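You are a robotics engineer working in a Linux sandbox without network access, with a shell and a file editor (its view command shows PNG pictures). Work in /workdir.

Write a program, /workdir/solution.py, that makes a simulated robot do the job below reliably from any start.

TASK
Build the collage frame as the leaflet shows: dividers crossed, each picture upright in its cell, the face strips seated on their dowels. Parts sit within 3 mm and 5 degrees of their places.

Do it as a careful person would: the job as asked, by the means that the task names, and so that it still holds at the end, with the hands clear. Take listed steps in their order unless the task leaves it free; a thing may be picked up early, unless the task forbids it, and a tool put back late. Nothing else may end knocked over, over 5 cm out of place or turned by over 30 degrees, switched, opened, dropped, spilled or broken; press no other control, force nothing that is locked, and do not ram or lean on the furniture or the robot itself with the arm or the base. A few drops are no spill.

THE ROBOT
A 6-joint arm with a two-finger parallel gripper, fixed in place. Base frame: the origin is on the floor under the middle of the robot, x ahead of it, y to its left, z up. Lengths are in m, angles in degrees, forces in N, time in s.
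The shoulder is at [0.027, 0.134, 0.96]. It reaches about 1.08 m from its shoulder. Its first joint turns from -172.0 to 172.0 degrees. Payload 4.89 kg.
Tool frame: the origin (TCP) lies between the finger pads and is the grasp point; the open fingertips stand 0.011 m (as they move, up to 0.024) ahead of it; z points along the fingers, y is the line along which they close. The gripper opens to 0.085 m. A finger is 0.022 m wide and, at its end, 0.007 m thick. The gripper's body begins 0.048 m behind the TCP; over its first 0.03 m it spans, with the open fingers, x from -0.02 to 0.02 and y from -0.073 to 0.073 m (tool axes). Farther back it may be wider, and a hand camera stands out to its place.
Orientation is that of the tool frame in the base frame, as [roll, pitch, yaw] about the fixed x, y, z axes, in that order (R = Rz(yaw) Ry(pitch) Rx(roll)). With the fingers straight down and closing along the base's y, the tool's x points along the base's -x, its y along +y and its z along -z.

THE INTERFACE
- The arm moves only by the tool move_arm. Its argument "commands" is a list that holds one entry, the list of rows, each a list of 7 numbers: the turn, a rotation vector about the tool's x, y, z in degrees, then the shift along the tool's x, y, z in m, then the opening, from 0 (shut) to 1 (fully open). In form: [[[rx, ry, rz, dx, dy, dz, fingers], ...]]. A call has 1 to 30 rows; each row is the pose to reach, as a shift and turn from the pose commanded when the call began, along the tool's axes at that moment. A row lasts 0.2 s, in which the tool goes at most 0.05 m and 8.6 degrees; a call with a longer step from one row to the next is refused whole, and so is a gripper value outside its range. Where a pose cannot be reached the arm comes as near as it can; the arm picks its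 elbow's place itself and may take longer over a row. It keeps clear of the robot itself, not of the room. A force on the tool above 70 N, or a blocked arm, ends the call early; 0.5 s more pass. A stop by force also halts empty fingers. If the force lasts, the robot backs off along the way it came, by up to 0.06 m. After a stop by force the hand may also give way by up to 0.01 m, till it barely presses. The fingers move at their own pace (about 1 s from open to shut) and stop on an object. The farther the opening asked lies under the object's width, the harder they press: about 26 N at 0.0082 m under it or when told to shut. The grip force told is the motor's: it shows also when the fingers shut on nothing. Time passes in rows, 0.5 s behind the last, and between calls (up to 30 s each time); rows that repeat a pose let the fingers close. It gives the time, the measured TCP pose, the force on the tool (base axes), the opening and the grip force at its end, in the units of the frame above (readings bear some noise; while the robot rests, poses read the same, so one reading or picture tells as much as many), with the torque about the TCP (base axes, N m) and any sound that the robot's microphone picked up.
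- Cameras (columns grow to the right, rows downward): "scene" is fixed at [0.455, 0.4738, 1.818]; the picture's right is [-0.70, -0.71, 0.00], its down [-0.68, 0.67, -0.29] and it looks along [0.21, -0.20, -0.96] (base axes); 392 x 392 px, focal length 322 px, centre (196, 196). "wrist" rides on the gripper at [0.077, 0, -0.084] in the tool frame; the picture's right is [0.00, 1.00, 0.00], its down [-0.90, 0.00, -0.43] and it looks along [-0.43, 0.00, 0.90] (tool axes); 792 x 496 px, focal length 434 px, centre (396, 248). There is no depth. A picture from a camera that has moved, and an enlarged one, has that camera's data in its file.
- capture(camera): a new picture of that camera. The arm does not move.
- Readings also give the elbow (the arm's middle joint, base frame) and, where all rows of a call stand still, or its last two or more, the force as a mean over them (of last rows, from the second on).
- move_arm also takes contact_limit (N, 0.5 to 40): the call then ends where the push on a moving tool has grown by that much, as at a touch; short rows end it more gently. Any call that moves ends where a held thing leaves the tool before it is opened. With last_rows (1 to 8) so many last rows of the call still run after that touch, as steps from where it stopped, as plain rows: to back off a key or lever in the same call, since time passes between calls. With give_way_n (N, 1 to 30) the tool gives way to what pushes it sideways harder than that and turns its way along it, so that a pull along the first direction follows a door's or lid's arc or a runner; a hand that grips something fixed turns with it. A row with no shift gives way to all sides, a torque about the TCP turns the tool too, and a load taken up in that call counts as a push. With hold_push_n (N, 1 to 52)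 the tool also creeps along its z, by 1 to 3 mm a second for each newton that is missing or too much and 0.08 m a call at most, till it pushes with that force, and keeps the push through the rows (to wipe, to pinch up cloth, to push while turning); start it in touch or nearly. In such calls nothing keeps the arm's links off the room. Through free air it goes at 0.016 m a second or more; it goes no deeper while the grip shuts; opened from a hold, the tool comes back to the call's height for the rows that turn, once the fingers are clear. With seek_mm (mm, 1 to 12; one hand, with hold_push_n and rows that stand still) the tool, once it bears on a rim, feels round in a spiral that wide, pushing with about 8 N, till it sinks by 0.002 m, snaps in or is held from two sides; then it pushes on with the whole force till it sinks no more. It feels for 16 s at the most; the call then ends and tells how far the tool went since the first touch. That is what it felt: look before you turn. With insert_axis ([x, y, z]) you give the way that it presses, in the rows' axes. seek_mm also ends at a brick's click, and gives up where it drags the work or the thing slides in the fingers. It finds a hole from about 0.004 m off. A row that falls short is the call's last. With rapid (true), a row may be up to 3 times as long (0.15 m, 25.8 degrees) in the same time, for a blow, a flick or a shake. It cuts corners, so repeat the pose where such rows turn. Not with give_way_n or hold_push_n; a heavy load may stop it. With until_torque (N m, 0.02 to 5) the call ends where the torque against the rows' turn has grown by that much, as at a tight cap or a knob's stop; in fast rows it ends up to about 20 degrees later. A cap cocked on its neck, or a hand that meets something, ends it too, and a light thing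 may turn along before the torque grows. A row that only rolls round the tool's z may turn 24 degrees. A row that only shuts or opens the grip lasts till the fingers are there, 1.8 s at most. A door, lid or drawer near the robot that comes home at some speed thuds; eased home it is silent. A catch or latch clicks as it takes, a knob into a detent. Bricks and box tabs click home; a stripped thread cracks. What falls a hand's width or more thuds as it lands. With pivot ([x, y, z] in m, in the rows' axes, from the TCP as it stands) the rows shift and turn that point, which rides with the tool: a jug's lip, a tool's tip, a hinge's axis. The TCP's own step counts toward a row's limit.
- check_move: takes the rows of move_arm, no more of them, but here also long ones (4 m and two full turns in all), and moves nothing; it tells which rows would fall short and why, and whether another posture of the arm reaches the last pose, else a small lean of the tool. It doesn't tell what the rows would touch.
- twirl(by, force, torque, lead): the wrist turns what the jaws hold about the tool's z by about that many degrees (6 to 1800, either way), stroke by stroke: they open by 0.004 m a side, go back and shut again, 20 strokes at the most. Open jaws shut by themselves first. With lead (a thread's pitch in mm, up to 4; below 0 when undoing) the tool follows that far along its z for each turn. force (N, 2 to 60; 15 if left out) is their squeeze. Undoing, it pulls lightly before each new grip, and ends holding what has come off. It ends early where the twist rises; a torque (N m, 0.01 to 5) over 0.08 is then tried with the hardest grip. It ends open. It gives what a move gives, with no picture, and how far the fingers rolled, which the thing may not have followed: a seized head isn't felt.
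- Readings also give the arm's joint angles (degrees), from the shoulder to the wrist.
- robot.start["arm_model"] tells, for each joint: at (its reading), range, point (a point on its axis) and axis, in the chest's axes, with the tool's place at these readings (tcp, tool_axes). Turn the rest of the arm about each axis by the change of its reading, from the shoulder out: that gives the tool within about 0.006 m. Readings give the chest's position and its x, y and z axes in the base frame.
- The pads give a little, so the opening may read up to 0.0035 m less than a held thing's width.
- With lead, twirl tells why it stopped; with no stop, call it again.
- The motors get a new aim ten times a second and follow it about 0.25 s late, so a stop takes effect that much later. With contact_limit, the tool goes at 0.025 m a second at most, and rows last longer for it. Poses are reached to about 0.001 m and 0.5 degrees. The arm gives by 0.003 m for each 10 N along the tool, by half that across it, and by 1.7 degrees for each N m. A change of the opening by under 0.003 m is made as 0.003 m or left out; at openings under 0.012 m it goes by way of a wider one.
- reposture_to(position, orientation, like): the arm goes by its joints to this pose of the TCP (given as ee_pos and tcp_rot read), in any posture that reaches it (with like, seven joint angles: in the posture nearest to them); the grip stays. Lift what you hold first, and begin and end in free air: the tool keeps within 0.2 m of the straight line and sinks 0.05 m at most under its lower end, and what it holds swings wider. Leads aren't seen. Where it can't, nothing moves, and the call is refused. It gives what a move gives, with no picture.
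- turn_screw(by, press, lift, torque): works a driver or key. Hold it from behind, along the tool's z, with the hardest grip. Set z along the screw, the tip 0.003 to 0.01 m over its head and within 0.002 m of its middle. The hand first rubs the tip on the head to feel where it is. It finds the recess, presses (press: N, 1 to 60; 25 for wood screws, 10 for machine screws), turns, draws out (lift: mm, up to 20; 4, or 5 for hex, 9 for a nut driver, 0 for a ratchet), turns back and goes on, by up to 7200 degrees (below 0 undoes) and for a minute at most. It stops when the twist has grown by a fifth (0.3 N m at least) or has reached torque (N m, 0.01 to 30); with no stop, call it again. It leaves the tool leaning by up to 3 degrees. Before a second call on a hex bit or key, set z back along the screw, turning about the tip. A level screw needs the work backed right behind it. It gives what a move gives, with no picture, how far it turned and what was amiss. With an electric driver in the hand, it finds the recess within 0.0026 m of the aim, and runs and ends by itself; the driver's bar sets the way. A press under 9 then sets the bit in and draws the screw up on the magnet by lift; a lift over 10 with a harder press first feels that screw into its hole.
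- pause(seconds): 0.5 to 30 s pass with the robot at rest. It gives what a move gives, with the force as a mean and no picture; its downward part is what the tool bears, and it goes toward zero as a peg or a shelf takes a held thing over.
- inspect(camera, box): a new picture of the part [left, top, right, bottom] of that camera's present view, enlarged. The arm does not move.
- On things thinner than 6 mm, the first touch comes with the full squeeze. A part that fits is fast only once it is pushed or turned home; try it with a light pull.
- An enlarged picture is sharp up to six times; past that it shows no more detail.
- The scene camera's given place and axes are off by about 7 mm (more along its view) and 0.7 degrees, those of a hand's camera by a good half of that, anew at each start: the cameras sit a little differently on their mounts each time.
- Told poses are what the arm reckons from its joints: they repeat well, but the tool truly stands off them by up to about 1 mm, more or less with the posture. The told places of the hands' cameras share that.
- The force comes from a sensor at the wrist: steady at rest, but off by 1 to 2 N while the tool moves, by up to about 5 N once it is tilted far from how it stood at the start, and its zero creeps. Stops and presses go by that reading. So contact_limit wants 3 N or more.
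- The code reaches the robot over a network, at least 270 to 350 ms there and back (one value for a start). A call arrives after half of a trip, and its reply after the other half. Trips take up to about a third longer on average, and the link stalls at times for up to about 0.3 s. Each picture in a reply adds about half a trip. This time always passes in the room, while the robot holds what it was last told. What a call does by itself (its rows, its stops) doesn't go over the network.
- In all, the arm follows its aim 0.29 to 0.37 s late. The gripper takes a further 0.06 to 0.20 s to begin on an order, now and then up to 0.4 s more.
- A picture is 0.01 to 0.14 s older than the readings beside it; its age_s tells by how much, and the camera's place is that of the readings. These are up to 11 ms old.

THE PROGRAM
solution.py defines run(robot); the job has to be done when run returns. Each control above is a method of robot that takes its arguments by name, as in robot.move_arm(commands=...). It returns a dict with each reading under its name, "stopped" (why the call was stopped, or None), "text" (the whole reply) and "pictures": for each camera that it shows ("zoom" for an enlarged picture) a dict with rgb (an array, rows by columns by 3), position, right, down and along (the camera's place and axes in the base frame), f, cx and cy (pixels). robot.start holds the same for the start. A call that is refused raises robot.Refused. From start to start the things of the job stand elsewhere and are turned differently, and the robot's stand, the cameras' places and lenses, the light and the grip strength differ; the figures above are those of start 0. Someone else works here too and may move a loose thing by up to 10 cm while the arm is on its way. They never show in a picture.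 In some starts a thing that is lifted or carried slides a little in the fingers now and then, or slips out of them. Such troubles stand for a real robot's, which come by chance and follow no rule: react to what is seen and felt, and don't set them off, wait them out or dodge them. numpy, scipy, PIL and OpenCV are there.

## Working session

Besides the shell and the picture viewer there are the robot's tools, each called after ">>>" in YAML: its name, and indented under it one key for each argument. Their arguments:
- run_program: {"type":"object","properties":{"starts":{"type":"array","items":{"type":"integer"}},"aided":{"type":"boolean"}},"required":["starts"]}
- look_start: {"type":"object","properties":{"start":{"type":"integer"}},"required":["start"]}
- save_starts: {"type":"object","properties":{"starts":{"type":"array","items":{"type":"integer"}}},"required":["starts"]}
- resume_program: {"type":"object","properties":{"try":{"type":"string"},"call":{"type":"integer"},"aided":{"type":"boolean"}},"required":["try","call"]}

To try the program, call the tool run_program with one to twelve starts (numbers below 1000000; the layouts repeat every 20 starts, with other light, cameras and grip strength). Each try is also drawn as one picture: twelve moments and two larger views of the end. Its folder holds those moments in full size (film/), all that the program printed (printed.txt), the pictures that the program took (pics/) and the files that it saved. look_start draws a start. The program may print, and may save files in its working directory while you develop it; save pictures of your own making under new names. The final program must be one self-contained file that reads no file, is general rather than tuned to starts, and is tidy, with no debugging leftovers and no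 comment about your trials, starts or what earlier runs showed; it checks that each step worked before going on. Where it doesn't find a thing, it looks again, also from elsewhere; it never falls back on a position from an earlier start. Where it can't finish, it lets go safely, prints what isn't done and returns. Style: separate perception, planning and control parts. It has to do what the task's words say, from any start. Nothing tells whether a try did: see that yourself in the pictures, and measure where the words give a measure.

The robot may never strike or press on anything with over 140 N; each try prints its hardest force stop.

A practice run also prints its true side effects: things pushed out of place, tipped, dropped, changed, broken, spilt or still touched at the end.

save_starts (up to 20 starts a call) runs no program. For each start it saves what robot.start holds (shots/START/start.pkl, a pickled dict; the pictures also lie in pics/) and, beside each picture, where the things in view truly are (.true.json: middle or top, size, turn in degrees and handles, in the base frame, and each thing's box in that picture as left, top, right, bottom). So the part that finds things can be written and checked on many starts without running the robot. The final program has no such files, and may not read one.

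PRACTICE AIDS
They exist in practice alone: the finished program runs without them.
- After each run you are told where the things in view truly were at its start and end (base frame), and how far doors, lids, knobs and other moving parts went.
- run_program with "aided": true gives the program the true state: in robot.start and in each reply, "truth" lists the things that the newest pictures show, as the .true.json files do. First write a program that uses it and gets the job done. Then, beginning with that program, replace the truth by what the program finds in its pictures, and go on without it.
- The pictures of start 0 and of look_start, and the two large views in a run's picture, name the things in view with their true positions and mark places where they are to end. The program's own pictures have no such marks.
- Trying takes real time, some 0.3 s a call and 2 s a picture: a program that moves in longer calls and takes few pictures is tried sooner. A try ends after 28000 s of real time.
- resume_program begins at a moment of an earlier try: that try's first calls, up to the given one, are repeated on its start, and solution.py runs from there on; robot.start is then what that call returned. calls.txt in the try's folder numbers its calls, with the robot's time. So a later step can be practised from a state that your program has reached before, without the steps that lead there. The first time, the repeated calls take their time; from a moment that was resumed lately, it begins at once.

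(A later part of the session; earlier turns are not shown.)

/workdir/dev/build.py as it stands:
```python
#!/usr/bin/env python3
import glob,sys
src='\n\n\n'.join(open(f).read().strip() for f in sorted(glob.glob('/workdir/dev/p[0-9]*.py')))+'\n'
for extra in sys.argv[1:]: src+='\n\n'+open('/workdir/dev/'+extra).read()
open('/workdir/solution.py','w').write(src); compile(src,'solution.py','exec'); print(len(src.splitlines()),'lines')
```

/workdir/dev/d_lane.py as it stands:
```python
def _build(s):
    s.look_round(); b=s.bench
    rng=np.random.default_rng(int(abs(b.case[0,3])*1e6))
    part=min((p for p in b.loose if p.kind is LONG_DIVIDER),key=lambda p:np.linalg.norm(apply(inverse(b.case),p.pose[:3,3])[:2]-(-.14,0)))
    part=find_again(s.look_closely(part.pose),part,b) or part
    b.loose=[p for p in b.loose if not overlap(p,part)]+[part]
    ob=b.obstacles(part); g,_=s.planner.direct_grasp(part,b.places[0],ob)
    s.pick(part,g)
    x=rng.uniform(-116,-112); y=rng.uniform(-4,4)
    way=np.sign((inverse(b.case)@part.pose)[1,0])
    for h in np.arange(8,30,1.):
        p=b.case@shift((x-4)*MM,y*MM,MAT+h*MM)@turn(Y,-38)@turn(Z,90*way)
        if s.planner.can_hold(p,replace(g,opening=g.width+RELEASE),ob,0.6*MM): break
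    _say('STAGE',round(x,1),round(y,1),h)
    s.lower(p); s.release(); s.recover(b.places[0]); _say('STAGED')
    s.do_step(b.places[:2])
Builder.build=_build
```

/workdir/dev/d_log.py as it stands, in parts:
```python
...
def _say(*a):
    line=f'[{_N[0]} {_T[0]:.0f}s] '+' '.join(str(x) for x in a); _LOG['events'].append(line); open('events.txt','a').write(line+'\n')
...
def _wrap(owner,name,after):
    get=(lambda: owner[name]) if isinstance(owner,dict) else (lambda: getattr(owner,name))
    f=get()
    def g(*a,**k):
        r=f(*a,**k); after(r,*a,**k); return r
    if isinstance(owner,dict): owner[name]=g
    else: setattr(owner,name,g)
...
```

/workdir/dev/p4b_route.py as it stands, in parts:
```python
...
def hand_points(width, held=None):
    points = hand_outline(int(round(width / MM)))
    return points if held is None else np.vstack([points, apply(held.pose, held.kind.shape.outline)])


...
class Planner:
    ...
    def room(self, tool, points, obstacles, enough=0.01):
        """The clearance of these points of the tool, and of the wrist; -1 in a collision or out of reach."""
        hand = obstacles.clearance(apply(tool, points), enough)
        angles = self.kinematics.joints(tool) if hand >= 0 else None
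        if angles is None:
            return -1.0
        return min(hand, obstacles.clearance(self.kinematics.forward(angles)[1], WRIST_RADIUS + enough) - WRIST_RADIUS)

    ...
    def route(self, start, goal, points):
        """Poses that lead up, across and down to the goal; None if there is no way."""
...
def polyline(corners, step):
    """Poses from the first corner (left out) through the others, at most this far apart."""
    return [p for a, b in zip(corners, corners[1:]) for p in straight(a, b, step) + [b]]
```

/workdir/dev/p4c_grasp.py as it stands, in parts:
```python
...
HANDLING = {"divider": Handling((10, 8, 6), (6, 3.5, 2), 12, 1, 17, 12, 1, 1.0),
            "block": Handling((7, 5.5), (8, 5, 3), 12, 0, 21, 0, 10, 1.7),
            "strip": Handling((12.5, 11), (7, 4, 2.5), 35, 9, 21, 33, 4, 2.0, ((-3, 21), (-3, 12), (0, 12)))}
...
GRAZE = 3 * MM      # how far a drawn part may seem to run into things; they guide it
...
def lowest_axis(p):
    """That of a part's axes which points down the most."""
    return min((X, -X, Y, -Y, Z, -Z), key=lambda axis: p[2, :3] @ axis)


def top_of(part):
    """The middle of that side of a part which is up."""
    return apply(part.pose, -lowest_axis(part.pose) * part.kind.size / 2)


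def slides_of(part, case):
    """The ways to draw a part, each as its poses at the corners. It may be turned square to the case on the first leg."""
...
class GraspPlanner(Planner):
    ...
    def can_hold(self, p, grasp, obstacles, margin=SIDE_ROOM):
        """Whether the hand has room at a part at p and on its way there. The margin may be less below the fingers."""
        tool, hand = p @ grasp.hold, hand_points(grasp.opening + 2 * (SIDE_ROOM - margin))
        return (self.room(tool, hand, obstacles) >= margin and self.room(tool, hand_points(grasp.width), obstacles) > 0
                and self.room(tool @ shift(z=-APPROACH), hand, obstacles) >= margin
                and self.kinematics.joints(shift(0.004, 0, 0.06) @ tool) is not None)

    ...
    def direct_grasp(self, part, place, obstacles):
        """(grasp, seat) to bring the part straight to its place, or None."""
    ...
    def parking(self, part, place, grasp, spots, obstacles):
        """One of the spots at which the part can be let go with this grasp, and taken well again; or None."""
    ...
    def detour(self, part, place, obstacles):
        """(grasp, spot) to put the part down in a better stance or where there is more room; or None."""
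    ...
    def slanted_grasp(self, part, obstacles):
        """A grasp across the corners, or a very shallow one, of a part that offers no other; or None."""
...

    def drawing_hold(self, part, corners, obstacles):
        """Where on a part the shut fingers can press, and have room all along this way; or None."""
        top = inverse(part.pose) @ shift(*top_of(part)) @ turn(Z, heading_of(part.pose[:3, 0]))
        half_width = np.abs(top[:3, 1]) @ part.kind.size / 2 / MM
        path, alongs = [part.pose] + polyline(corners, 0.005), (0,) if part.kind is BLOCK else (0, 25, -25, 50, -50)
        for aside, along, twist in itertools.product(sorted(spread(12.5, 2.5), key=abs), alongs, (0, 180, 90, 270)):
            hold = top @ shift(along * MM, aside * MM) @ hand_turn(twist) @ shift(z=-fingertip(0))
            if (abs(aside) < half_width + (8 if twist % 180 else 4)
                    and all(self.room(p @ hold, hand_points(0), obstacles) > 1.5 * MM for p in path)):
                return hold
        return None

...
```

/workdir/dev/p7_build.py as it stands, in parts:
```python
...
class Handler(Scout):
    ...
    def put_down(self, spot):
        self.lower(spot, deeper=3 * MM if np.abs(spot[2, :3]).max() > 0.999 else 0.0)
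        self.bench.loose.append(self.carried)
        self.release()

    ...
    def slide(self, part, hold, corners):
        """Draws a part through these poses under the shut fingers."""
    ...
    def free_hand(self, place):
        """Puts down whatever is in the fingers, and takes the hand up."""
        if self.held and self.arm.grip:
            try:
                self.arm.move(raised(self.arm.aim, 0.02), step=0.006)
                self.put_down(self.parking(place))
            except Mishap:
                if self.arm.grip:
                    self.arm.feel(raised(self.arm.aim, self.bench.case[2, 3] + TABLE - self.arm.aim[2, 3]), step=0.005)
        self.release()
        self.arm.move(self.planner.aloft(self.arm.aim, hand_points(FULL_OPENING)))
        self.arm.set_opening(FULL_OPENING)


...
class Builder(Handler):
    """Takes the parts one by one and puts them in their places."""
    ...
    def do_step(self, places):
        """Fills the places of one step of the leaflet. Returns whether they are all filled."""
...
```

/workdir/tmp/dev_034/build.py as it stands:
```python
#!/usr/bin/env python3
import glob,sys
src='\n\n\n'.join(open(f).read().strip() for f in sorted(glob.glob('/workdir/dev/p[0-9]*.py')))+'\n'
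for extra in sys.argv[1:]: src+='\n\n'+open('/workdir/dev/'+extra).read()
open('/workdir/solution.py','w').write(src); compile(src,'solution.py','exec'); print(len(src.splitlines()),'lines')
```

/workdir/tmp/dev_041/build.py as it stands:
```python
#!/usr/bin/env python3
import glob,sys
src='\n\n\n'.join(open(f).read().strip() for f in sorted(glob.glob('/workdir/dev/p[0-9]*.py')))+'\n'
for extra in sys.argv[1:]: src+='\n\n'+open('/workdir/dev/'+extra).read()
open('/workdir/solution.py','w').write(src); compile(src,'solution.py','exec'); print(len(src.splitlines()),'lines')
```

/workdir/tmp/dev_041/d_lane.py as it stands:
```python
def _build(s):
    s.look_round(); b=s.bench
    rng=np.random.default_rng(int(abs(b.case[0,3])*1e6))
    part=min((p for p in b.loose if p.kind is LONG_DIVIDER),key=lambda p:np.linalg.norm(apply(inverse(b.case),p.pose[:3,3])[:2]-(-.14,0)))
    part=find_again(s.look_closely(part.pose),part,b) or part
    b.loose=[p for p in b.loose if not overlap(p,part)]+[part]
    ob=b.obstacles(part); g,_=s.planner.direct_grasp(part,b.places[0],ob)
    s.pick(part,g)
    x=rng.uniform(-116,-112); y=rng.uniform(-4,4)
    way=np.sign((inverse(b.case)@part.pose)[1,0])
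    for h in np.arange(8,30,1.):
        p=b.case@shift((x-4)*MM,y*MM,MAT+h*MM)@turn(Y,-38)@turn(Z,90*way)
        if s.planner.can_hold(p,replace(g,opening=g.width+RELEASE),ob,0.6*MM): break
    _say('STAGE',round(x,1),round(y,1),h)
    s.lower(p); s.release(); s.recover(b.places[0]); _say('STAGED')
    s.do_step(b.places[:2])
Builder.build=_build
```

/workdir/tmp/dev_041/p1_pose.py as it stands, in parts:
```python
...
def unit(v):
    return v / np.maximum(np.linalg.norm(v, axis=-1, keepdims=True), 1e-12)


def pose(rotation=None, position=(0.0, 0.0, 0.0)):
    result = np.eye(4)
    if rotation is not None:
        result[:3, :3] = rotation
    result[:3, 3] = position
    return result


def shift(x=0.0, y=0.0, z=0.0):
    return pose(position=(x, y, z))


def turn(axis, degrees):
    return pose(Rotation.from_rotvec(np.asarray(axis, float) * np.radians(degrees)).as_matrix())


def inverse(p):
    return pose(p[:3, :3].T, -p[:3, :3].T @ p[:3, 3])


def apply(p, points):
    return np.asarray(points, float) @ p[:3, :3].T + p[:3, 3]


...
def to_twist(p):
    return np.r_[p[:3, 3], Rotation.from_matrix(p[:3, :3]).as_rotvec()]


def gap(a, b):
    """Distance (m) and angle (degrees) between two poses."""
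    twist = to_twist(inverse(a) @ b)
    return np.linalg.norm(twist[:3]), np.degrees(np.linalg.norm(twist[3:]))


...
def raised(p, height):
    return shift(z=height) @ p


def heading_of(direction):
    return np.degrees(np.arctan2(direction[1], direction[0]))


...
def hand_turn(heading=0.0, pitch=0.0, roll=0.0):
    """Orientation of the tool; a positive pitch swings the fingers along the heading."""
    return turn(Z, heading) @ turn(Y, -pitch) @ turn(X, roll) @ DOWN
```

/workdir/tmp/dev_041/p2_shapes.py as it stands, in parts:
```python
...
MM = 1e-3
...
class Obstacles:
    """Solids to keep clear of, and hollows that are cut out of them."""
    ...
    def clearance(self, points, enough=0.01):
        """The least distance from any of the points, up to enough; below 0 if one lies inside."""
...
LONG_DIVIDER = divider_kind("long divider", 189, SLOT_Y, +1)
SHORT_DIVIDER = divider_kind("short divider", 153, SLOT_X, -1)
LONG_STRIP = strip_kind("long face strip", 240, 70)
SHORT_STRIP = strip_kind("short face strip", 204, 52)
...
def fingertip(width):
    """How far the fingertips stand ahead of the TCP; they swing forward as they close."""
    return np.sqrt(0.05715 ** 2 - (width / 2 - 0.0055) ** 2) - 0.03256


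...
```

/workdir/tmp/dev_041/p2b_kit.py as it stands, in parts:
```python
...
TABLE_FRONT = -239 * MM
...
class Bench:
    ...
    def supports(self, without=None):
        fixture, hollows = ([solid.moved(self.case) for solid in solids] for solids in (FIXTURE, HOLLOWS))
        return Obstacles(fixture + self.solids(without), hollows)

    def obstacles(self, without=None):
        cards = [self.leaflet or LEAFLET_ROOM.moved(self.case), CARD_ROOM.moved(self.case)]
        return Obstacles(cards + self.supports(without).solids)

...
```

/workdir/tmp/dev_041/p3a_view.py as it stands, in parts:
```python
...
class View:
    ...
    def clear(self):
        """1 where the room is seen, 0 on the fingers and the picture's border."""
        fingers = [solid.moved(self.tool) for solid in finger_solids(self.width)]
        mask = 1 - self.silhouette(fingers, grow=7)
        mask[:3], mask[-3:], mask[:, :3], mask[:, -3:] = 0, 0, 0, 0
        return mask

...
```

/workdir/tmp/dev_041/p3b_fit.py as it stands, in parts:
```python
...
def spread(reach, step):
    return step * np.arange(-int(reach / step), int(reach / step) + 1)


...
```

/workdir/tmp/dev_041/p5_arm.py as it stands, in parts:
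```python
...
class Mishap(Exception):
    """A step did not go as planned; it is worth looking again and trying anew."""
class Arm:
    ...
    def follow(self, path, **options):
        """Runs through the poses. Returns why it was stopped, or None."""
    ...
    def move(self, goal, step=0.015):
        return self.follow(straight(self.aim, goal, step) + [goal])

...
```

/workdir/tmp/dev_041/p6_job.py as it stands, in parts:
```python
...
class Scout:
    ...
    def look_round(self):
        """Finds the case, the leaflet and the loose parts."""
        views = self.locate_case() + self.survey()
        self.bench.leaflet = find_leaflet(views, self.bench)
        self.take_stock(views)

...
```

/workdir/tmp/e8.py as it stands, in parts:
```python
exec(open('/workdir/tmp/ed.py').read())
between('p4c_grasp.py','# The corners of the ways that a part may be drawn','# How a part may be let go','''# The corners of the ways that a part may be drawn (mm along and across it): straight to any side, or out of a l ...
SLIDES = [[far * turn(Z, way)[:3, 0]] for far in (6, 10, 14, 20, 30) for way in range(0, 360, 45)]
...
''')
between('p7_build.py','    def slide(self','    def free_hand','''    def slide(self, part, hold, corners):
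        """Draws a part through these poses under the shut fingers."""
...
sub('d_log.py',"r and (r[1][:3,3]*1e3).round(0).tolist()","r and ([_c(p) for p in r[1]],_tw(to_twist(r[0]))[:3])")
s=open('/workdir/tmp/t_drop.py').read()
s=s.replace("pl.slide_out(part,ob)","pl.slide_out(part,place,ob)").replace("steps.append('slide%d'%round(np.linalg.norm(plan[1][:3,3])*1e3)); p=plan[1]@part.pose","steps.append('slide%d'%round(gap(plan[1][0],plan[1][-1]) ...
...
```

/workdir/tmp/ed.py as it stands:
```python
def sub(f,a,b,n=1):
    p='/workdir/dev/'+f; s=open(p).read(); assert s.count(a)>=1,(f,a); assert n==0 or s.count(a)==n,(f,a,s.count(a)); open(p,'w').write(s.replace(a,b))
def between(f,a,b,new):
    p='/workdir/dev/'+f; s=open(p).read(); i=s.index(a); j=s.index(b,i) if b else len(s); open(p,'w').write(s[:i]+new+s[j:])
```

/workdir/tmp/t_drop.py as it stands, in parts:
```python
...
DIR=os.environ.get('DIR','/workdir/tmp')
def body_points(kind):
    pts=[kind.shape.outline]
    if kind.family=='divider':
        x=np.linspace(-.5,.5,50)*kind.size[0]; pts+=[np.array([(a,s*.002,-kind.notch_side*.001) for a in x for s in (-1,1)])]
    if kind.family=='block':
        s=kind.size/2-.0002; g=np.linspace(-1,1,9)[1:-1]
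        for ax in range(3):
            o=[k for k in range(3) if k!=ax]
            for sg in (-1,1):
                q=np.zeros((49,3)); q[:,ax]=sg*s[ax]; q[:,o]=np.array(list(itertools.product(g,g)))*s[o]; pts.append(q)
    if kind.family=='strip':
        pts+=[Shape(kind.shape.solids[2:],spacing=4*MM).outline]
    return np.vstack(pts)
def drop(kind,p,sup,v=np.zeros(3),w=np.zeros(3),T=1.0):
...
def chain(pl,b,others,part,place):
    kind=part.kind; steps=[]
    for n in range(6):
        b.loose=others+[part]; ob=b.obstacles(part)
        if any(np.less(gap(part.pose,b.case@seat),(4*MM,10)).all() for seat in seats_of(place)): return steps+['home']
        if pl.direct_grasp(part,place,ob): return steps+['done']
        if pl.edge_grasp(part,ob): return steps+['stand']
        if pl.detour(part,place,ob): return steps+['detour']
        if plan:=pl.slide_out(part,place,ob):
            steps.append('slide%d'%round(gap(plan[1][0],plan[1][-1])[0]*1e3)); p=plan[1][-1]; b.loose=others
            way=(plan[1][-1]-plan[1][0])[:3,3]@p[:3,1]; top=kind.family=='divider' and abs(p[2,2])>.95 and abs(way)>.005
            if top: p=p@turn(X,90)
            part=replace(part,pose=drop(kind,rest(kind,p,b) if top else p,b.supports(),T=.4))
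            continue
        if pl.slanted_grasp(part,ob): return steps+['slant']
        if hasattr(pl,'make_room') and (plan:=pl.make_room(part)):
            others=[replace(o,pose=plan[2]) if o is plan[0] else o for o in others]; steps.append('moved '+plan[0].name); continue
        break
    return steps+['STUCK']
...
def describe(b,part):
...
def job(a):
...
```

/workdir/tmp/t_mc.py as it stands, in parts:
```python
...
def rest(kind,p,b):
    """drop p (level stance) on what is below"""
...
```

```bash
cd /workdir && kill -- -$(cat /tmp/bash_jobs.1000/0ccffb9ac021/pid); sleep 1; pkill -f t_drop.py; cat > tmp/e9.py <<'E'
exec(open('/workdir/tmp/ed.py').read())
between('p4c_grasp.py','    def drawing_hold(self',None,'''    def drawing(self, part, corners, obstacles):
        """(hold, corners) at which the shut fingers can draw a part along this way, or else its first leg; or None.

        A part that does not lie on its broad side may topple, and is looked at again after the first leg."""
        top, size = inverse(part.pose) @ shift(*top_of(part)) @ turn(Z, heading_of(part.pose[:3, 0])), part.kind.size
        steady, half_width = abs(lowest_axis(part.pose) @ size) == size.min(), np.abs(top[:3, 1]) @ size / 2 / MM
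        spots = itertools.product(sorted(spread(12, 1.5), key=abs), (0, 25, -25, 50, -50), (0, 180, 90, 270))
        holds = [top @ shift(along * MM, aside * MM) @ hand_turn(twist) @ shift(z=-fingertip(0)) for aside, along, twist in spots
                 if abs(along) * MM < size[0] / 2.5 and abs(aside) < half_width + (9 if twist % 180 else 5)]
        for margin, legs in itertools.product((2 * MM, 0.6 * MM), (corners, corners[:2]) if steady else (corners[:2],)):
            path = [part.pose] + polyline(legs, 0.005)[::-1]
            for hold in holds:
                if all(self.room(p @ hold, hand_points(0), obstacles) > margin for p in path):
                    return hold, legs
        return None

    def open_ways(self, part, obstacles):
        """The ways on which nothing stops a part and it stays on the table, the short and roomy ones first."""
        outline, found = part.kind.shape.outline, []
        inward = np.clip(outline, -GRAZE, GRAZE) * (lowest_axis(part.pose) == 0)
        core = outline - inward + np.outer(inward @ part.pose[2, :3], part.pose[2, :3])
        for corners in slides_of(part, self.bench.case):
            path = [raised(p, 2 * MM) for p in polyline(corners, 0.005)]
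            if ((inverse(self.bench.case) @ corners[-1])[0, 3] > TABLE_FRONT + 0.012
                    and all(obstacles.clearance(apply(p, core), MM) >= 0 for p in path)):
                rubbing = [MM - obstacles.clearance(apply(p, outline), MM) for p in path]
                found.append((len(path) + 2 * len(corners) + (sum(rubbing) + 3 * rubbing[-1]) / MM, corners))
        return [corners for _, corners in sorted(found, key=lambda f: f[0])]

    def slide_out(self, part, place, obstacles):
        """(hold, corners) to draw a hemmed-in part to where it can be taken; or None."""
        grasps, ways = list(self.grasps(part.kind, lowest_axis(part.pose), pitches=(0,))), self.open_ways(part, obstacles)
        for play in HANDLING[part.kind.family].plays[1:]:
            probes = [g for g in grasps if g.depth == grasps[-1].depth and np.isclose(g.opening - g.width, 2 * play * MM)][::3]
            hopeful = (way for way in ways if any(self.can_hold(way[-1], grasp, obstacles, 0.6 * MM) for grasp in probes))
            for corners in itertools.islice(hopeful, 8):
                there = replace(part, pose=corners[-1])
                if self.direct_grasp(there, place, obstacles) or self.detour(there, place, obstacles):
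                    if plan := self.drawing(part, corners, obstacles):
                        return plan
        return None

    def slide_clear(self, part, obstacles):
        """(hold, corners) to draw a part off what it leans on, or anywhere with more room beside it; or None."""
        outline = part.kind.shape.outline
        level = apply(part.pose, outline)[:, 2].min() + 3 * MM
        walls = Obstacles([solid for solid, high in zip(obstacles.solids, obstacles.high) if high[2] > level])

        def space(p):
            return np.mean([walls.clearance(points * (1, 1, 0) + level * Z, 0.016)
                            for points in np.array_split(apply(p, outline[np.argsort(outline[:, 0])]), 6)])

        ways = sorted(self.open_ways(part, obstacles), key=lambda way: gap(way[0], way[-1])[0] / 15 - space(way[-1]))
        plans = (self.drawing(part, way, obstacles) for way in ways[:12] if space(way[-1]) > space(part.pose))
        return next(filter(None, plans), None)
''')
sub('p7_build.py','''            self.put_down(self.parking(place))
        else:
            place.doubts = 0''','''            self.put_down(self.parking(place))
        elif plan := self.planner.slide_clear(part, obstacles):
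            self.slide(part, *plan)
        else:
            place.doubts = 0''')
s=open('/workdir/tmp/t_drop.py').read()
a=s.index("        if plan:=pl.slide_out"); e=s.index("        if hasattr(pl,'make_room')")
s=s[:a]+'''        name='slide'; plan=pl.slide_out(part,place,ob)
        if not plan:
            if pl.slanted_grasp(part,ob): return steps+['slant']
            name='clear'; plan=pl.slide_clear(part,ob)
        if plan:
            steps.append(name+'%d'%round(gap(plan[1][0],plan[1][-1])[0]*1e3)); p=plan[1][-1]; b.loose=others
            way=(plan[1][-1]-plan[1][0])[:3,3]@p[:3,1]; top=kind.family=='divider' and abs(p[2,2])>.95 and abs(way)>.005
            if top: p=rest(kind,shift(*(-np.sign(way)*.003*p[:3,1]))@p@turn(X,90),b)
            part=replace(part,pose=drop(kind,p,b.supports(),T=.5)); TRACE.append(describe(b,part))
            continue
'''+s[e:]
s=s.replace("def body_points","TRACE=[]\ndef body_points").replace("r[4]>25","r[4]>40 or len(r[2])>4")
open('/workdir/tmp/t_drop.py','w').write(s)
E
python3 tmp/e9.py && cat > tmp/t_one.py <<'E'
exec(open('/workdir/tmp/t_drop.py').read().split("if __name__")[0])
def f(a):
    run,i=a.split(':'); run=os.path.basename(glob.glob(f'{DIR}/drops_*start{run}.pkl')[0])[6:-4]; TRACE.clear(); r=job((run,int(i)))
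    return f"{a} {'+'.join(r[2])} | {r[3]} {r[4]:.0f}s"+''.join('\n      -> '+t for t in TRACE)
for r in Pool(2).imap(f,sys.argv[1:]): print(r,flush=True)
E
export OMP_NUM_THREADS=1; timeout 560 python3 tmp/t_one.py 116:1 116:5 116:14 244:4 244:6 244:14 244:17 244:63 60:82 71:35 73:64 73:69 108:5 108:11 108:73
```

```text
116:1 slide20+slide80+detour | long divider at [-104, -2, -13] rpy [0, 0, 90] 7s
      -> long divider at [-121, -2, -18] rpy [90, 0, 90]
      -> long divider at [-121, -82, -18] rpy [90, 0, 90]
116:5 clear6+detour | long divider at [-120, -1, -15] rpy [-67, 0, 97] 15s
      -> long divider at [-124, 3, -18] rpy [-90, 0, 95]
116:14 slant | long divider at [-129, 1, -14] rpy [113, -1, 92] 6s
244:4 clear12+slide30+detour | long divider at [-151, -1, -15] rpy [66, 0, 89] 18s
      -> long divider at [-162, -1, -18] rpy [90, 0, 90]
      -> long divider at [-162, 29, -18] rpy [90, 0, 90]
244:6 clear6+slide60+detour | long divider at [-122, 2, -15] rpy [113, 0, 95] 19s
      -> long divider at [-119, 6, -18] rpy [90, 0, 90]
      -> long divider at [-119, 66, -18] rpy [90, 0, 90]
244:14 clear10+slide30+detour | long divider at [-154, 0, -15] rpy [66, 0, 90] 17s
      -> long divider at [-162, 0, -18] rpy [90, 0, 90]
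      -> long divider at [-162, 30, -18] rpy [90, 0, 90]
244:17 clear10+slide60+detour | long divider at [-129, 1, -17] rpy [97, 0, 90] 21s
      -> long divider at [-120, 1, -18] rpy [90, 0, 90]
      -> long divider at [-120, 61, -18] rpy [90, 0, 90]
244:63 clear10+detour | short divider at [-164, 260, -15] rpy [67, 0, 93] 15s
      -> short divider at [-169, 253, -18] rpy [90, 0, 93]
60:82 clear6+slide6+detour | short divider at [-9, 135, -15] rpy [-69, 0, -178] 25s
      -> short divider at [-9, 140, -18] rpy [-90, 0, -180]
      -> short divider at [-9, 146, -18] rpy [-90, 0, -180]
71:35 clear14+slide6+detour | long divider at [39, 129, -15] rpy [65, 0, 1] 16s
      -> long divider at [38, 141, -18] rpy [90, 0, 1]
      -> long divider at [44, 141, -18] rpy [90, 0, 1]
73:64 clear20+slide6+detour | short divider at [-203, 284, -22] rpy [49, 0, 91] 16s
      -> short divider at [-221, 283, -27] rpy [90, 0, 91]
      -> short divider at [-225, 288, -27] rpy [90, 0, 91]
73:69 clear20+detour | short divider at [-206, 281, -23] rpy [50, 0, 89] 10s
      -> short divider at [-223, 281, -27] rpy [90, 0, 89]
108:5 slide6+slide41+detour | long divider at [-146, 0, -10] rpy [36, -2, 88] 11s
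      -> long divider at [-149, 0, -18] rpy [90, 0, 90]
      -> long divider at [-159, 40, -18] rpy [90, 0, 90]
108:11 clear41+detour | long divider at [-157, -1, -15] rpy [66, 0, 85] 15s
      -> long divider at [-164, -41, -18] rpy [90, 0, 90]
108:73 clear14+slide6+detour | short divider at [-208, 214, -22] rpy [60, 1, 94] 14s
      -> short divider at [-221, 213, -27] rpy [90, 0, 90]
      -> short divider at [-225, 218, -27] rpy [90, 0, 90]
```

```bash
cd /workdir; export OMP_NUM_THREADS=1; (time python3 tmp/t_drop.py solve strip $(cat tmp/R.txt)) > tmp/solve_strip.txt 2>&1; (time python3 tmp/t_drop.py solve divider $(cat tmp/R.txt)) > tmp/solve_div.txt 2>&1; cat tmp/solve_strip.txt tmp/solve_div.txt
```

```text
Still running in the background as job /tmp/bash_jobs.1000/8c4e67f538aa (pid 14397).
```

```bash
cd /workdir; cat tmp/solve_strip.txt; echo; cat tmp/solve_div.txt
```

```text
037_start244 105 slant long face strip at [8, 131, -6] rpy [147, 0, 0] 41s
030_start60 120 clear10+clear6+slant long face strip at [-115, 13, -5] rpy [-34, 0, -90] 41s
031_start71 110 slant long face strip at [30, 155, -10] rpy [-143, 0, 13] 70s
031_start71 113 slant long face strip at [-40, 468, -18] rpy [-140, 0, -6] 40s
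031_start71 114 slant long face strip at [-40, 482, -18] rpy [-139, 0, -3] 41s
031_start71 125 slant long face strip at [-34, 480, -18] rpy [-139, 0, -3] 40s
033_start108 129 slant short face strip at [-2, 144, -10] rpy [-147, 0, -2] 56s
033_start108 135 slant short face strip at [-4, 132, -6] rpy [149, 0, -1] 50s
031_start61 157 clear6+clear6+clear10+slant short face strip at [0, 131, -7] rpy [-51, 0, 180] 48s
033_start112 143 slant short face strip at [-3, 155, -9] rpy [-142, 0, -4] 56s
Counter({'done': 267, 'detour': 138, 'slant': 43, 'slide+detour': 20, 'clear+slant': 8, 'slide+slide+detour': 8, 'slide+slant': 3, 'slide+done': 2, 'clear+clear+slant': 2, 'clear+slide+slant': 2, 'slide+slide+slide+detour': 1, 'clear+clear+clear+slant': 1, 'slide+clear+slant': 1})

real	14m23.258s
user	28m2.283s
sys	0m0.583s
```

```bash
cd /workdir && cat > dev/d_drop.py <<'E'
# ---- staged drops: lets go of dividers and strips on their way, to practise the recovery
_DROPS={LONG_DIVIDER:3,SHORT_DIVIDER:2,LONG_STRIP:2,SHORT_STRIP:1}; _RNG=[None]; _LAST=[None]
_insert=Builder.insert
def _ins(s,place,seat):
    kind,b,arm=place.kind,s.bench,s.arm; rng=_RNG[0]
    if _DROPS.get(kind,0)>0 and (_LAST[0] is not place or kind is LONG_DIVIDER and _DROPS[kind]==2):
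        _DROPS[kind]-=1; _LAST[0]=place; h=HANDLING[kind.family]
        goal=raised(b.case@seat@shift(y=-h.aside*MM),h.hover*MM+.009)@inverse(s.held.pose)
        path=s.planner.route(arm.aim,goal,hand_points(arm.width,s.held))
        path=polyline([arm.aim]+path,.012); here=lambda t:(inverse(b.case)@t@s.held.pose)[:3,3]
        far=np.array([np.linalg.norm((t-arm.aim)[:2,3]) for t in path]); x0=here(arm.aim)[0]
        want=rng.uniform(0,.6)**1.3*far.max()
        if kind is LONG_DIVIDER and x0<-.13 and abs(here(arm.aim)[1])<.03: want=rng.uniform(-.135,-.108)-x0
        k=int(np.argmax(far>=max(want,.004))); arm.follow(path[:k+1])
        tilt=turn(X,rng.uniform(-14,14)); arm.move(arm.aim@tilt); _say('STAGE',kind.name,(here(arm.aim)*1e3).round().tolist())
        arm.grip=None; arm.opening=arm.width+.014; step=shift(*unit((path[-1]-arm.aim)[:3,3]*(1,1,0))*.004)
        arm.follow([np.linalg.matrix_power(step,n)@arm.aim for n in (1,2,3,4,4,4)])
        raise Mishap('staged drop')
    return _insert(s,place,seat)
Builder.insert=_ins
_wrap(GraspPlanner,'slide_clear',lambda r,*a:_say(' clear',r and ([_c(p) for p in r[1]],_tw(to_twist(r[0]))[:3])))
_wrap(GraspPlanner,'slanted_grasp',lambda r,*a:_say(' slanted',r and round(r.cost,1)))
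def _build(s):
    s.look_round(); b=s.bench; _RNG[0]=np.random.default_rng(int(abs(b.case[0,3])*1e8))
    for step in (2,3,7):
        if not s.do_step([p for p in b.places if p.step==step]): break
Builder.build=_build
E
cat dev/ev.py; cat tmp/solve_div.txt
```

```text
#!/usr/bin/env python3
"""short digest of a run's events: dev/ev.py 021 [start]"""
import sys,glob,re
for d in sorted(glob.glob(f'/workdir/runs/{sys.argv[1]}_start{sys.argv[2] if len(sys.argv)>2 else "*"}')):
    E=open(d+'/events.txt').read().splitlines(); out=[]; touches=0
    for k,e in enumerate(E):
        m=re.search(r'height (\S+)',e)
        if m and 'feel True' in E[k-1] and float(m[1])>3.5: touches+=1
        if re.search(r'MISHAP|PRESSED|STOOD|slide|detour|Traceback|Error|sound|stock .*missing \[.+\]|again .* None$',e): out.append(re.sub(r'np.float64','',e)[:130])
        if 'SEATED' in e:
            if touches: out.append(f'{e} after {touches} touches')
            touches=0
    print('==',d.split('/')[-1],'seated',sum('SEATED' in e for e in E),E[-1][:14]); print('\n'.join(out[:int(sys.argv[3]) if len(sys.argv)>3 else 24]))
```

```bash
cd /workdir && cat tmp/solve_div.txt; python3 dev/build.py d_log.py d_drop.py
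```

```text
Counter({'detour': 281, 'stand': 180, 'done': 97, 'slide+detour': 72, 'slant': 72, 'slide+slide+detour': 23, 'clear+slide+detour': 9, 'clear+detour': 5, 'slide+done': 3, 'slide+slant': 1, 'slide+clear+detour': 1})

real	9m6.145s
user	17m59.594s
sys	0m0.598s
2287 lines
```

>>> run_program:
  starts: [336,324,320,333,328,327]
  aided: true

```text
start 336: the program ran to its end; ended at 2495 s after 1028 calls; force stops 0; side effects: none; picture: runs/042_start336/film.png
truly, at the start (base frame, m): long divider middle [0.575, 0.218, 0.756], turned -90.0 degrees; long divider middle [0.494, 0.256, 0.746], turned 77.0 degrees; short divider middle [0.565, 0.498, 0.756], turned -90.0 degrees; short divider middle [0.5, 0.434, 0.748], turned 70.0 degrees; picture block middle [0.6, -0.08, 0.758], turned -31.0 degrees; picture block middle [0.82, 0.02, 0.758], turned -3.0 degrees; picture block middle [0.857, -0.059, 0.756], turned -123.0 degrees; picture block middle [0.7, -0.219, 0.757], turned 109.0 degrees; picture block middle [0.508, -0.034, 0.756], turned -62.0 degrees; picture block middle [0.735, 0.052, 0.758], turned -166.0 degrees; picture block middle [0.686, -0.082, 0.758], turned 80.0 degrees; picture block middle [0.505, 0.067, 0.756], turned 100.0 degrees; picture block middle [0.776, -0.165, 0.758], turned -76.0 degrees; long face strip middle [0.715, 0.406, 0.764], turned 0.0 degrees; short face strip middle [0.715, 0.474, 0.764], turned 0.0 degrees; long face strip middle [0.64, 0.628, 0.764], turned 10.0 degrees
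truly, at the end (base frame, m): long divider middle [0.69, 0.218, 0.762], turned -90.0 degrees; long divider middle [0.74, 0.218, 0.762], turned 90.0 degrees; short divider middle [0.715, 0.187, 0.762], turned -180.0 degrees; short divider middle [0.715, 0.249, 0.762], turned 0.0 degrees; picture block middle [0.6, -0.08, 0.758], turned -31.0 degrees; picture block middle [0.82, 0.02, 0.758], turned -3.0 degrees; picture block middle [0.858, -0.059, 0.755], turned -123.0 degrees; picture block middle [0.7, -0.22, 0.756], turned 108.0 degrees; picture block middle [0.506, -0.034, 0.756], turned -63.0 degrees; picture block middle [0.735, 0.052, 0.758], turned -166.0 degrees; picture block middle [0.686, -0.082, 0.758], turned 80.0 degrees; picture block middle [0.504, 0.067, 0.755], turned 98.0 degrees; picture block middle [0.776, -0.165, 0.758], turned -76.0 degrees; long face strip middle [0.628, 0.217, 0.773], turned -90.0 degrees; short face strip middle [0.714, 0.323, 0.773], turned -180.0 degrees; long face strip middle [0.802, 0.218, 0.773], turned 90.0 degrees
long divider: staged drop
long divider: staged drop
long divider: staged drop
long divider: the part slipped out of the fingers
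short divider: staged drop
short divider: staged drop
long face strip: staged drop
long face strip: the long face strip has moved
short face strip: staged drop
long face strip: staged drop
long face strip: the part slipped out of the fingers
long face strip: the part slipped out of the fingers
Not done: blue picture, orange picture, green picture, yellow picture, red picture, teal picture, purple picture, brown picture, pink picture
filled 8 mishaps 12 real 2260

start 324: the program ran to its end; ended at 2545 s after 999 calls; force stops 0; side effects: none; picture: runs/042_start324/film.png
truly, at the start (base frame, m): long divider middle [0.525, 0.218, 0.756], turned -90.0 degrees; long divider middle [0.485, 0.218, 0.756], turned -90.0 degrees; short divider middle [0.515, 0.498, 0.756], turned -90.0 degrees; short divider middle [0.48, 0.498, 0.756], turned -90.0 degrees; picture block middle [0.458, -0.065, 0.756], turned -114.0 degrees; picture block middle [0.734, -0.067, 0.758], turned 165.0 degrees; picture block middle [0.561, -0.046, 0.758], turned 106.0 degrees; picture block middle [0.808, -0.169, 0.755], turned -121.0 degrees; picture block middle [0.492, -0.142, 0.758], turned -173.0 degrees; picture block middle [0.628, 0.05, 0.758], turned -27.0 degrees; picture block middle [0.64, -0.08, 0.758], turned 160.0 degrees; picture block middle [0.656, -0.162, 0.758], turned 122.0 degrees; picture block middle [0.521, -0.222, 0.756], turned 137.0 degrees; long face strip middle [0.665, 0.406, 0.764], turned 0.0 degrees; short face strip middle [0.665, 0.474, 0.764], turned 0.0 degrees; long face strip middle [0.649, 0.657, 0.761], turned -29.0 degrees
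truly, at the end (base frame, m): long divider middle [0.689, 0.199, 0.762], turned 90.0 degrees; long divider middle [0.64, 0.199, 0.762], turned -90.0 degrees; short divider middle [0.664, 0.168, 0.762], turned 180.0 degrees; short divider middle [0.664, 0.23, 0.762], turned 0.0 degrees; picture block middle [0.454, -0.082, 0.756], turned -114.0 degrees; picture block middle [0.733, -0.086, 0.758], turned 165.0 degrees; picture block middle [0.56, -0.064, 0.758], turned 106.0 degrees; picture block middle [0.814, -0.18, 0.754], turned -103.0 degrees; picture block middle [0.491, -0.16, 0.758], turned -173.0 degrees; picture block middle [0.627, 0.032, 0.758], turned -27.0 degrees; picture block middle [0.639, -0.098, 0.758], turned 160.0 degrees; picture block middle [0.655, -0.18, 0.758], turned 122.0 degrees; picture block middle [0.519, -0.241, 0.756], turned 137.0 degrees; long face strip middle [0.751, 0.198, 0.773], turned 90.0 degrees; short face strip middle [0.664, 0.094, 0.773], turned 0.0 degrees; long face strip middle [0.577, 0.199, 0.773], turned -90.0 degrees
long divider: staged drop
long divider: staged drop
long divider: staged drop
short divider: staged drop
short divider: staged drop
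long face strip: staged drop
short face strip: staged drop
long face strip: staged drop
Not done: blue picture, orange picture, green picture, yellow picture, red picture, teal picture, purple picture, brown picture, pink picture, short face strip
filled 7 mishaps 8 real 2296

start 320: the program ran to its end; ended at 2027 s after 780 calls; force stops 0; side effects: none; picture: runs/042_start320/film.png
truly, at the start (base frame, m): long divider middle [0.575, 0.218, 0.756], turned -90.0 degrees; long divider middle [0.52, 0.299, 0.756], turned -110.0 degrees; short divider middle [0.532, 0.587, 0.756], turned 85.0 degrees; short divider middle [0.679, 0.645, 0.756], turned -3.0 degrees; picture block middle [0.672, -0.2, 0.758], turned -75.0 degrees; picture block middle [0.526, 0.05, 0.758], turned 19.0 degrees; picture block middle [0.585, -0.112, 0.758], turned 75.0 degrees; picture block middle [0.775, 0.046, 0.758], turned 178.0 degrees; picture block middle [0.583, -0.221, 0.756], turned -117.0 degrees; picture block middle [0.859, -0.155, 0.755], turned 178.0 degrees; picture block middle [0.746, -0.067, 0.758], turned -114.0 degrees; picture block middle [0.653, 0.01, 0.758], turned -49.0 degrees; picture block middle [0.854, -0.041, 0.756], turned -139.0 degrees; long face strip middle [0.715, 0.406, 0.764], turned 0.0 degrees; short face strip middle [0.715, 0.474, 0.764], turned 0.0 degrees; long face strip middle [0.715, 0.61, 0.764], turned 0.0 degrees
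truly, at the end (base frame, m): long divider middle [0.741, 0.219, 0.762], turned 90.0 degrees; long divider middle [0.691, 0.218, 0.762], turned -90.0 degrees; short divider middle [0.716, 0.249, 0.762], turned -180.0 degrees; short divider middle [0.716, 0.188, 0.762], turned 0.0 degrees; picture block middle [0.672, -0.2, 0.758], turned -75.0 degrees; picture block middle [0.526, 0.05, 0.758], turned 19.0 degrees; picture block middle [0.585, -0.112, 0.758], turned 75.0 degrees; picture block middle [0.775, 0.046, 0.758], turned 178.0 degrees; picture block middle [0.583, -0.222, 0.756], turned -117.0 degrees; picture block middle [0.86, -0.155, 0.755], turned 180.0 degrees; picture block middle [0.746, -0.067, 0.758], turned -114.0 degrees; picture block middle [0.653, 0.01, 0.758], turned -49.0 degrees; picture block middle [0.855, -0.041, 0.756], turned -139.0 degrees; long face strip middle [0.629, 0.218, 0.773], turned -90.0 degrees; short face strip middle [0.716, 0.323, 0.773], turned -180.0 degrees; long face strip middle [0.803, 0.218, 0.773], turned 90.0 degrees
long divider: staged drop
long divider: staged drop
long divider: staged drop
short divider: staged drop
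short divider: staged drop
long face strip: staged drop
long face strip: staged drop
short face strip: staged drop
Not done: blue picture, orange picture, green picture, yellow picture, red picture, teal picture, purple picture, brown picture, pink picture
filled 8 mishaps 8 real 1909

start 333: the program ran to its end; ended at 1260 s after 524 calls; force stops 0; side effects: none; picture: runs/042_start333/film.png
truly, at the start (base frame, m): long divider middle [0.584, 0.171, 0.756], turned -103.0 degrees; long divider middle [0.624, -0.02, 0.756], turned 0.0 degrees; short divider middle [0.551, 0.46, 0.747], turned 89.0 degrees; short divider middle [0.58, 0.448, 0.756], turned -90.0 degrees; picture block middle [0.579, -0.169, 0.758], turned 85.0 degrees; picture block middle [0.783, -0.061, 0.758], turned 0.0 degrees; picture block middle [0.658, -0.106, 0.758], turned -36.0 degrees; picture block middle [0.889, -0.196, 0.758], turned -163.0 degrees; picture block middle [0.568, -0.249, 0.758], turned 156.0 degrees; picture block middle [0.574, -0.084, 0.758], turned 93.0 degrees; picture block middle [0.79, -0.137, 0.758], turned -146.0 degrees; picture block middle [0.901, -0.098, 0.757], turned 137.0 degrees; picture block middle [0.826, -0.271, 0.756], turned -169.0 degrees; long face strip middle [0.765, 0.356, 0.764], turned 0.0 degrees; short face strip middle [0.765, 0.424, 0.764], turned 0.0 degrees; long face strip middle [0.787, 0.579, 0.764], turned -171.0 degrees
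truly, at the end (base frame, m): long divider middle [0.74, 0.168, 0.762], turned -90.0 degrees; long divider middle [0.79, 0.168, 0.762], turned 90.0 degrees; short divider middle [0.765, 0.138, 0.762], turned 0.0 degrees; short divider middle [0.765, 0.199, 0.762], turned 0.0 degrees; picture block middle [0.579, -0.169, 0.758], turned 85.0 degrees; picture block middle [0.783, -0.061, 0.758], turned 0.0 degrees; picture block middle [0.658, -0.106, 0.758], turned -36.0 degrees; picture block middle [0.889, -0.196, 0.758], turned -163.0 degrees; picture block middle [0.568, -0.249, 0.758], turned 156.0 degrees; picture block middle [0.574, -0.084, 0.758], turned 93.0 degrees; picture block middle [0.79, -0.137, 0.758], turned -146.0 degrees; picture block middle [0.902, -0.098, 0.757], turned 137.0 degrees; picture block middle [0.826, -0.271, 0.756], turned -170.0 degrees; long face strip middle [0.852, 0.168, 0.773], turned 90.0 degrees; short face strip middle [0.765, 0.424, 0.764], turned 0.0 degrees; long face strip middle [0.936, 0.191, 0.772], turned 147.0 degrees
long divider: staged drop
long divider: staged drop
long divider: staged drop
short divider: staged drop
short divider: staged drop
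long face strip: staged drop
Not done: blue picture, orange picture, green picture, yellow picture, red picture, teal picture, purple picture, brown picture, pink picture, long face strip, short face strip, short face strip
3,3]
                  ~~~~~~~~~^~~~~
TypeError: can only concatenate list (not "NoneType") to list

filled 5 mishaps 7 real 1165

start 328: the program ran to its end; ended at 2103 s after 829 calls; force stops 0; side effects: none; picture: runs/042_start328/film.png
truly, at the start (base frame, m): long divider middle [0.675, 0.118, 0.756], turned -90.0 degrees; long divider middle [0.635, 0.118, 0.756], turned -90.0 degrees; short divider middle [0.665, 0.398, 0.756], turned -90.0 degrees; short divider middle [0.619, 0.346, 0.756], turned 76.0 degrees; picture block middle [0.6, -0.241, 0.754], turned 94.0 degrees; picture block middle [0.619, -0.077, 0.758], turned 57.0 degrees; picture block middle [0.69, -0.167, 0.758], turned -90.0 degrees; picture block middle [0.831, -0.285, 0.758], turned 140.0 degrees; picture block middle [0.69, -0.262, 0.758], turned -90.0 degrees; picture block middle [0.95, -0.195, 0.757], turned 76.0 degrees; picture block middle [0.786, -0.167, 0.758], turned 125.0 degrees; picture block middle [0.804, -0.075, 0.758], turned -21.0 degrees; picture block middle [0.905, -0.094, 0.758], turned 19.0 degrees; long face strip middle [0.815, 0.306, 0.764], turned 0.0 degrees; short face strip middle [0.815, 0.374, 0.764], turned 0.0 degrees; long face strip middle [0.815, 0.51, 0.764], turned 0.0 degrees
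truly, at the end (base frame, m): long divider middle [0.839, 0.119, 0.762], turned -90.0 degrees; long divider middle [0.79, 0.119, 0.762], turned -90.0 degrees; short divider middle [0.814, 0.15, 0.762], turned 0.0 degrees; short divider middle [0.814, 0.088, 0.762], turned 0.0 degrees; picture block middle [0.599, -0.241, 0.754], turned 93.0 degrees; picture block middle [0.619, -0.077, 0.758], turned 57.0 degrees; picture block middle [0.69, -0.167, 0.758], turned -90.0 degrees; picture block middle [0.831, -0.285, 0.758], turned 140.0 degrees; picture block middle [0.69, -0.262, 0.758], turned -90.0 degrees; picture block middle [0.951, -0.195, 0.757], turned 77.0 degrees; picture block middle [0.786, -0.167, 0.758], turned 125.0 degrees; picture block middle [0.804, -0.075, 0.758], turned -21.0 degrees; picture block middle [0.905, -0.094, 0.758], turned 19.0 degrees; long face strip middle [0.902, 0.118, 0.773], turned 90.0 degrees; short face strip middle [0.814, 0.223, 0.773], turned -180.0 degrees; long face strip middle [0.727, 0.118, 0.773], turned -90.0 degrees
long divider: staged drop
long divider: staged drop
long divider: the fingers met something on their way to the long divider
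long divider: found no way to take the long divider
long divider: found no way to take the long divider
long divider: staged drop
short divider: staged drop
short divider: staged drop
long face strip: staged drop
short face strip: staged drop
long face strip: staged drop
Not done: blue picture, orange picture, green picture, yellow picture, red picture, teal picture, purple picture, brown picture, pink picture
filled 8 mishaps 11 real 1910

start 327: the program ran to its end; ended at 1840 s after 762 calls; force stops 0; side effects: none; picture: runs/042_start327/film.png
truly, at the start (base frame, m): long divider middle [0.625, 0.118, 0.756], turned -90.0 degrees; long divider middle [0.585, 0.118, 0.756], turned -90.0 degrees; short divider middle [0.615, 0.398, 0.756], turned -90.0 degrees; short divider middle [0.58, 0.398, 0.756], turned -90.0 degrees; picture block middle [0.711, -0.163, 0.758], turned 6.0 degrees; picture block middle [0.89, -0.21, 0.758], turned 139.0 degrees; picture block middle [0.809, -0.058, 0.758], turned -127.0 degrees; picture block middle [0.559, -0.255, 0.757], turned 139.0 degrees; picture block middle [0.688, -0.267, 0.758], turned -84.0 degrees; picture block middle [0.801, -0.16, 0.758], turned -138.0 degrees; picture block middle [0.576, -0.11, 0.758], turned -74.0 degrees; picture block middle [0.888, -0.066, 0.758], turned -92.0 degrees; picture block middle [0.834, -0.309, 0.758], turned 154.0 degrees; long face strip middle [0.765, 0.306, 0.764], turned 0.0 degrees; short face strip middle [0.765, 0.374, 0.764], turned 0.0 degrees; long face strip middle [0.771, 0.54, 0.764], turned 11.0 degrees
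truly, at the end (base frame, m): long divider middle [0.741, 0.117, 0.762], turned -90.0 degrees; long divider middle [0.79, 0.117, 0.762], turned 90.0 degrees; short divider middle [0.765, 0.086, 0.762], turned 180.0 degrees; short divider middle [0.766, 0.147, 0.762], turned 180.0 degrees; picture block middle [0.711, -0.163, 0.758], turned 6.0 degrees; picture block middle [0.89, -0.21, 0.758], turned 139.0 degrees; picture block middle [0.809, -0.058, 0.758], turned -127.0 degrees; picture block middle [0.559, -0.255, 0.757], turned 139.0 degrees; picture block middle [0.688, -0.267, 0.758], turned -84.0 degrees; picture block middle [0.801, -0.16, 0.758], turned -139.0 degrees; picture block middle [0.576, -0.11, 0.758], turned -74.0 degrees; picture block middle [0.888, -0.066, 0.758], turned -92.0 degrees; picture block middle [0.834, -0.309, 0.758], turned 154.0 degrees; long face strip middle [0.852, 0.117, 0.773], turned 90.0 degrees; short face strip middle [0.765, 0.012, 0.773], turned 0.0 degrees; long face strip middle [0.678, 0.117, 0.773], turned -90.0 degrees
long divider: staged drop
long divider: staged drop
long divider: staged drop
short divider: staged drop
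short divider: staged drop
long face strip: staged drop
long face strip: the long face strip has moved
long face strip: staged drop
short face strip: staged drop
Not done: blue picture, orange picture, green picture, yellow picture, red picture, teal picture, purple picture, brown picture, pink picture
filled 8 mishaps 9 real 1616
```

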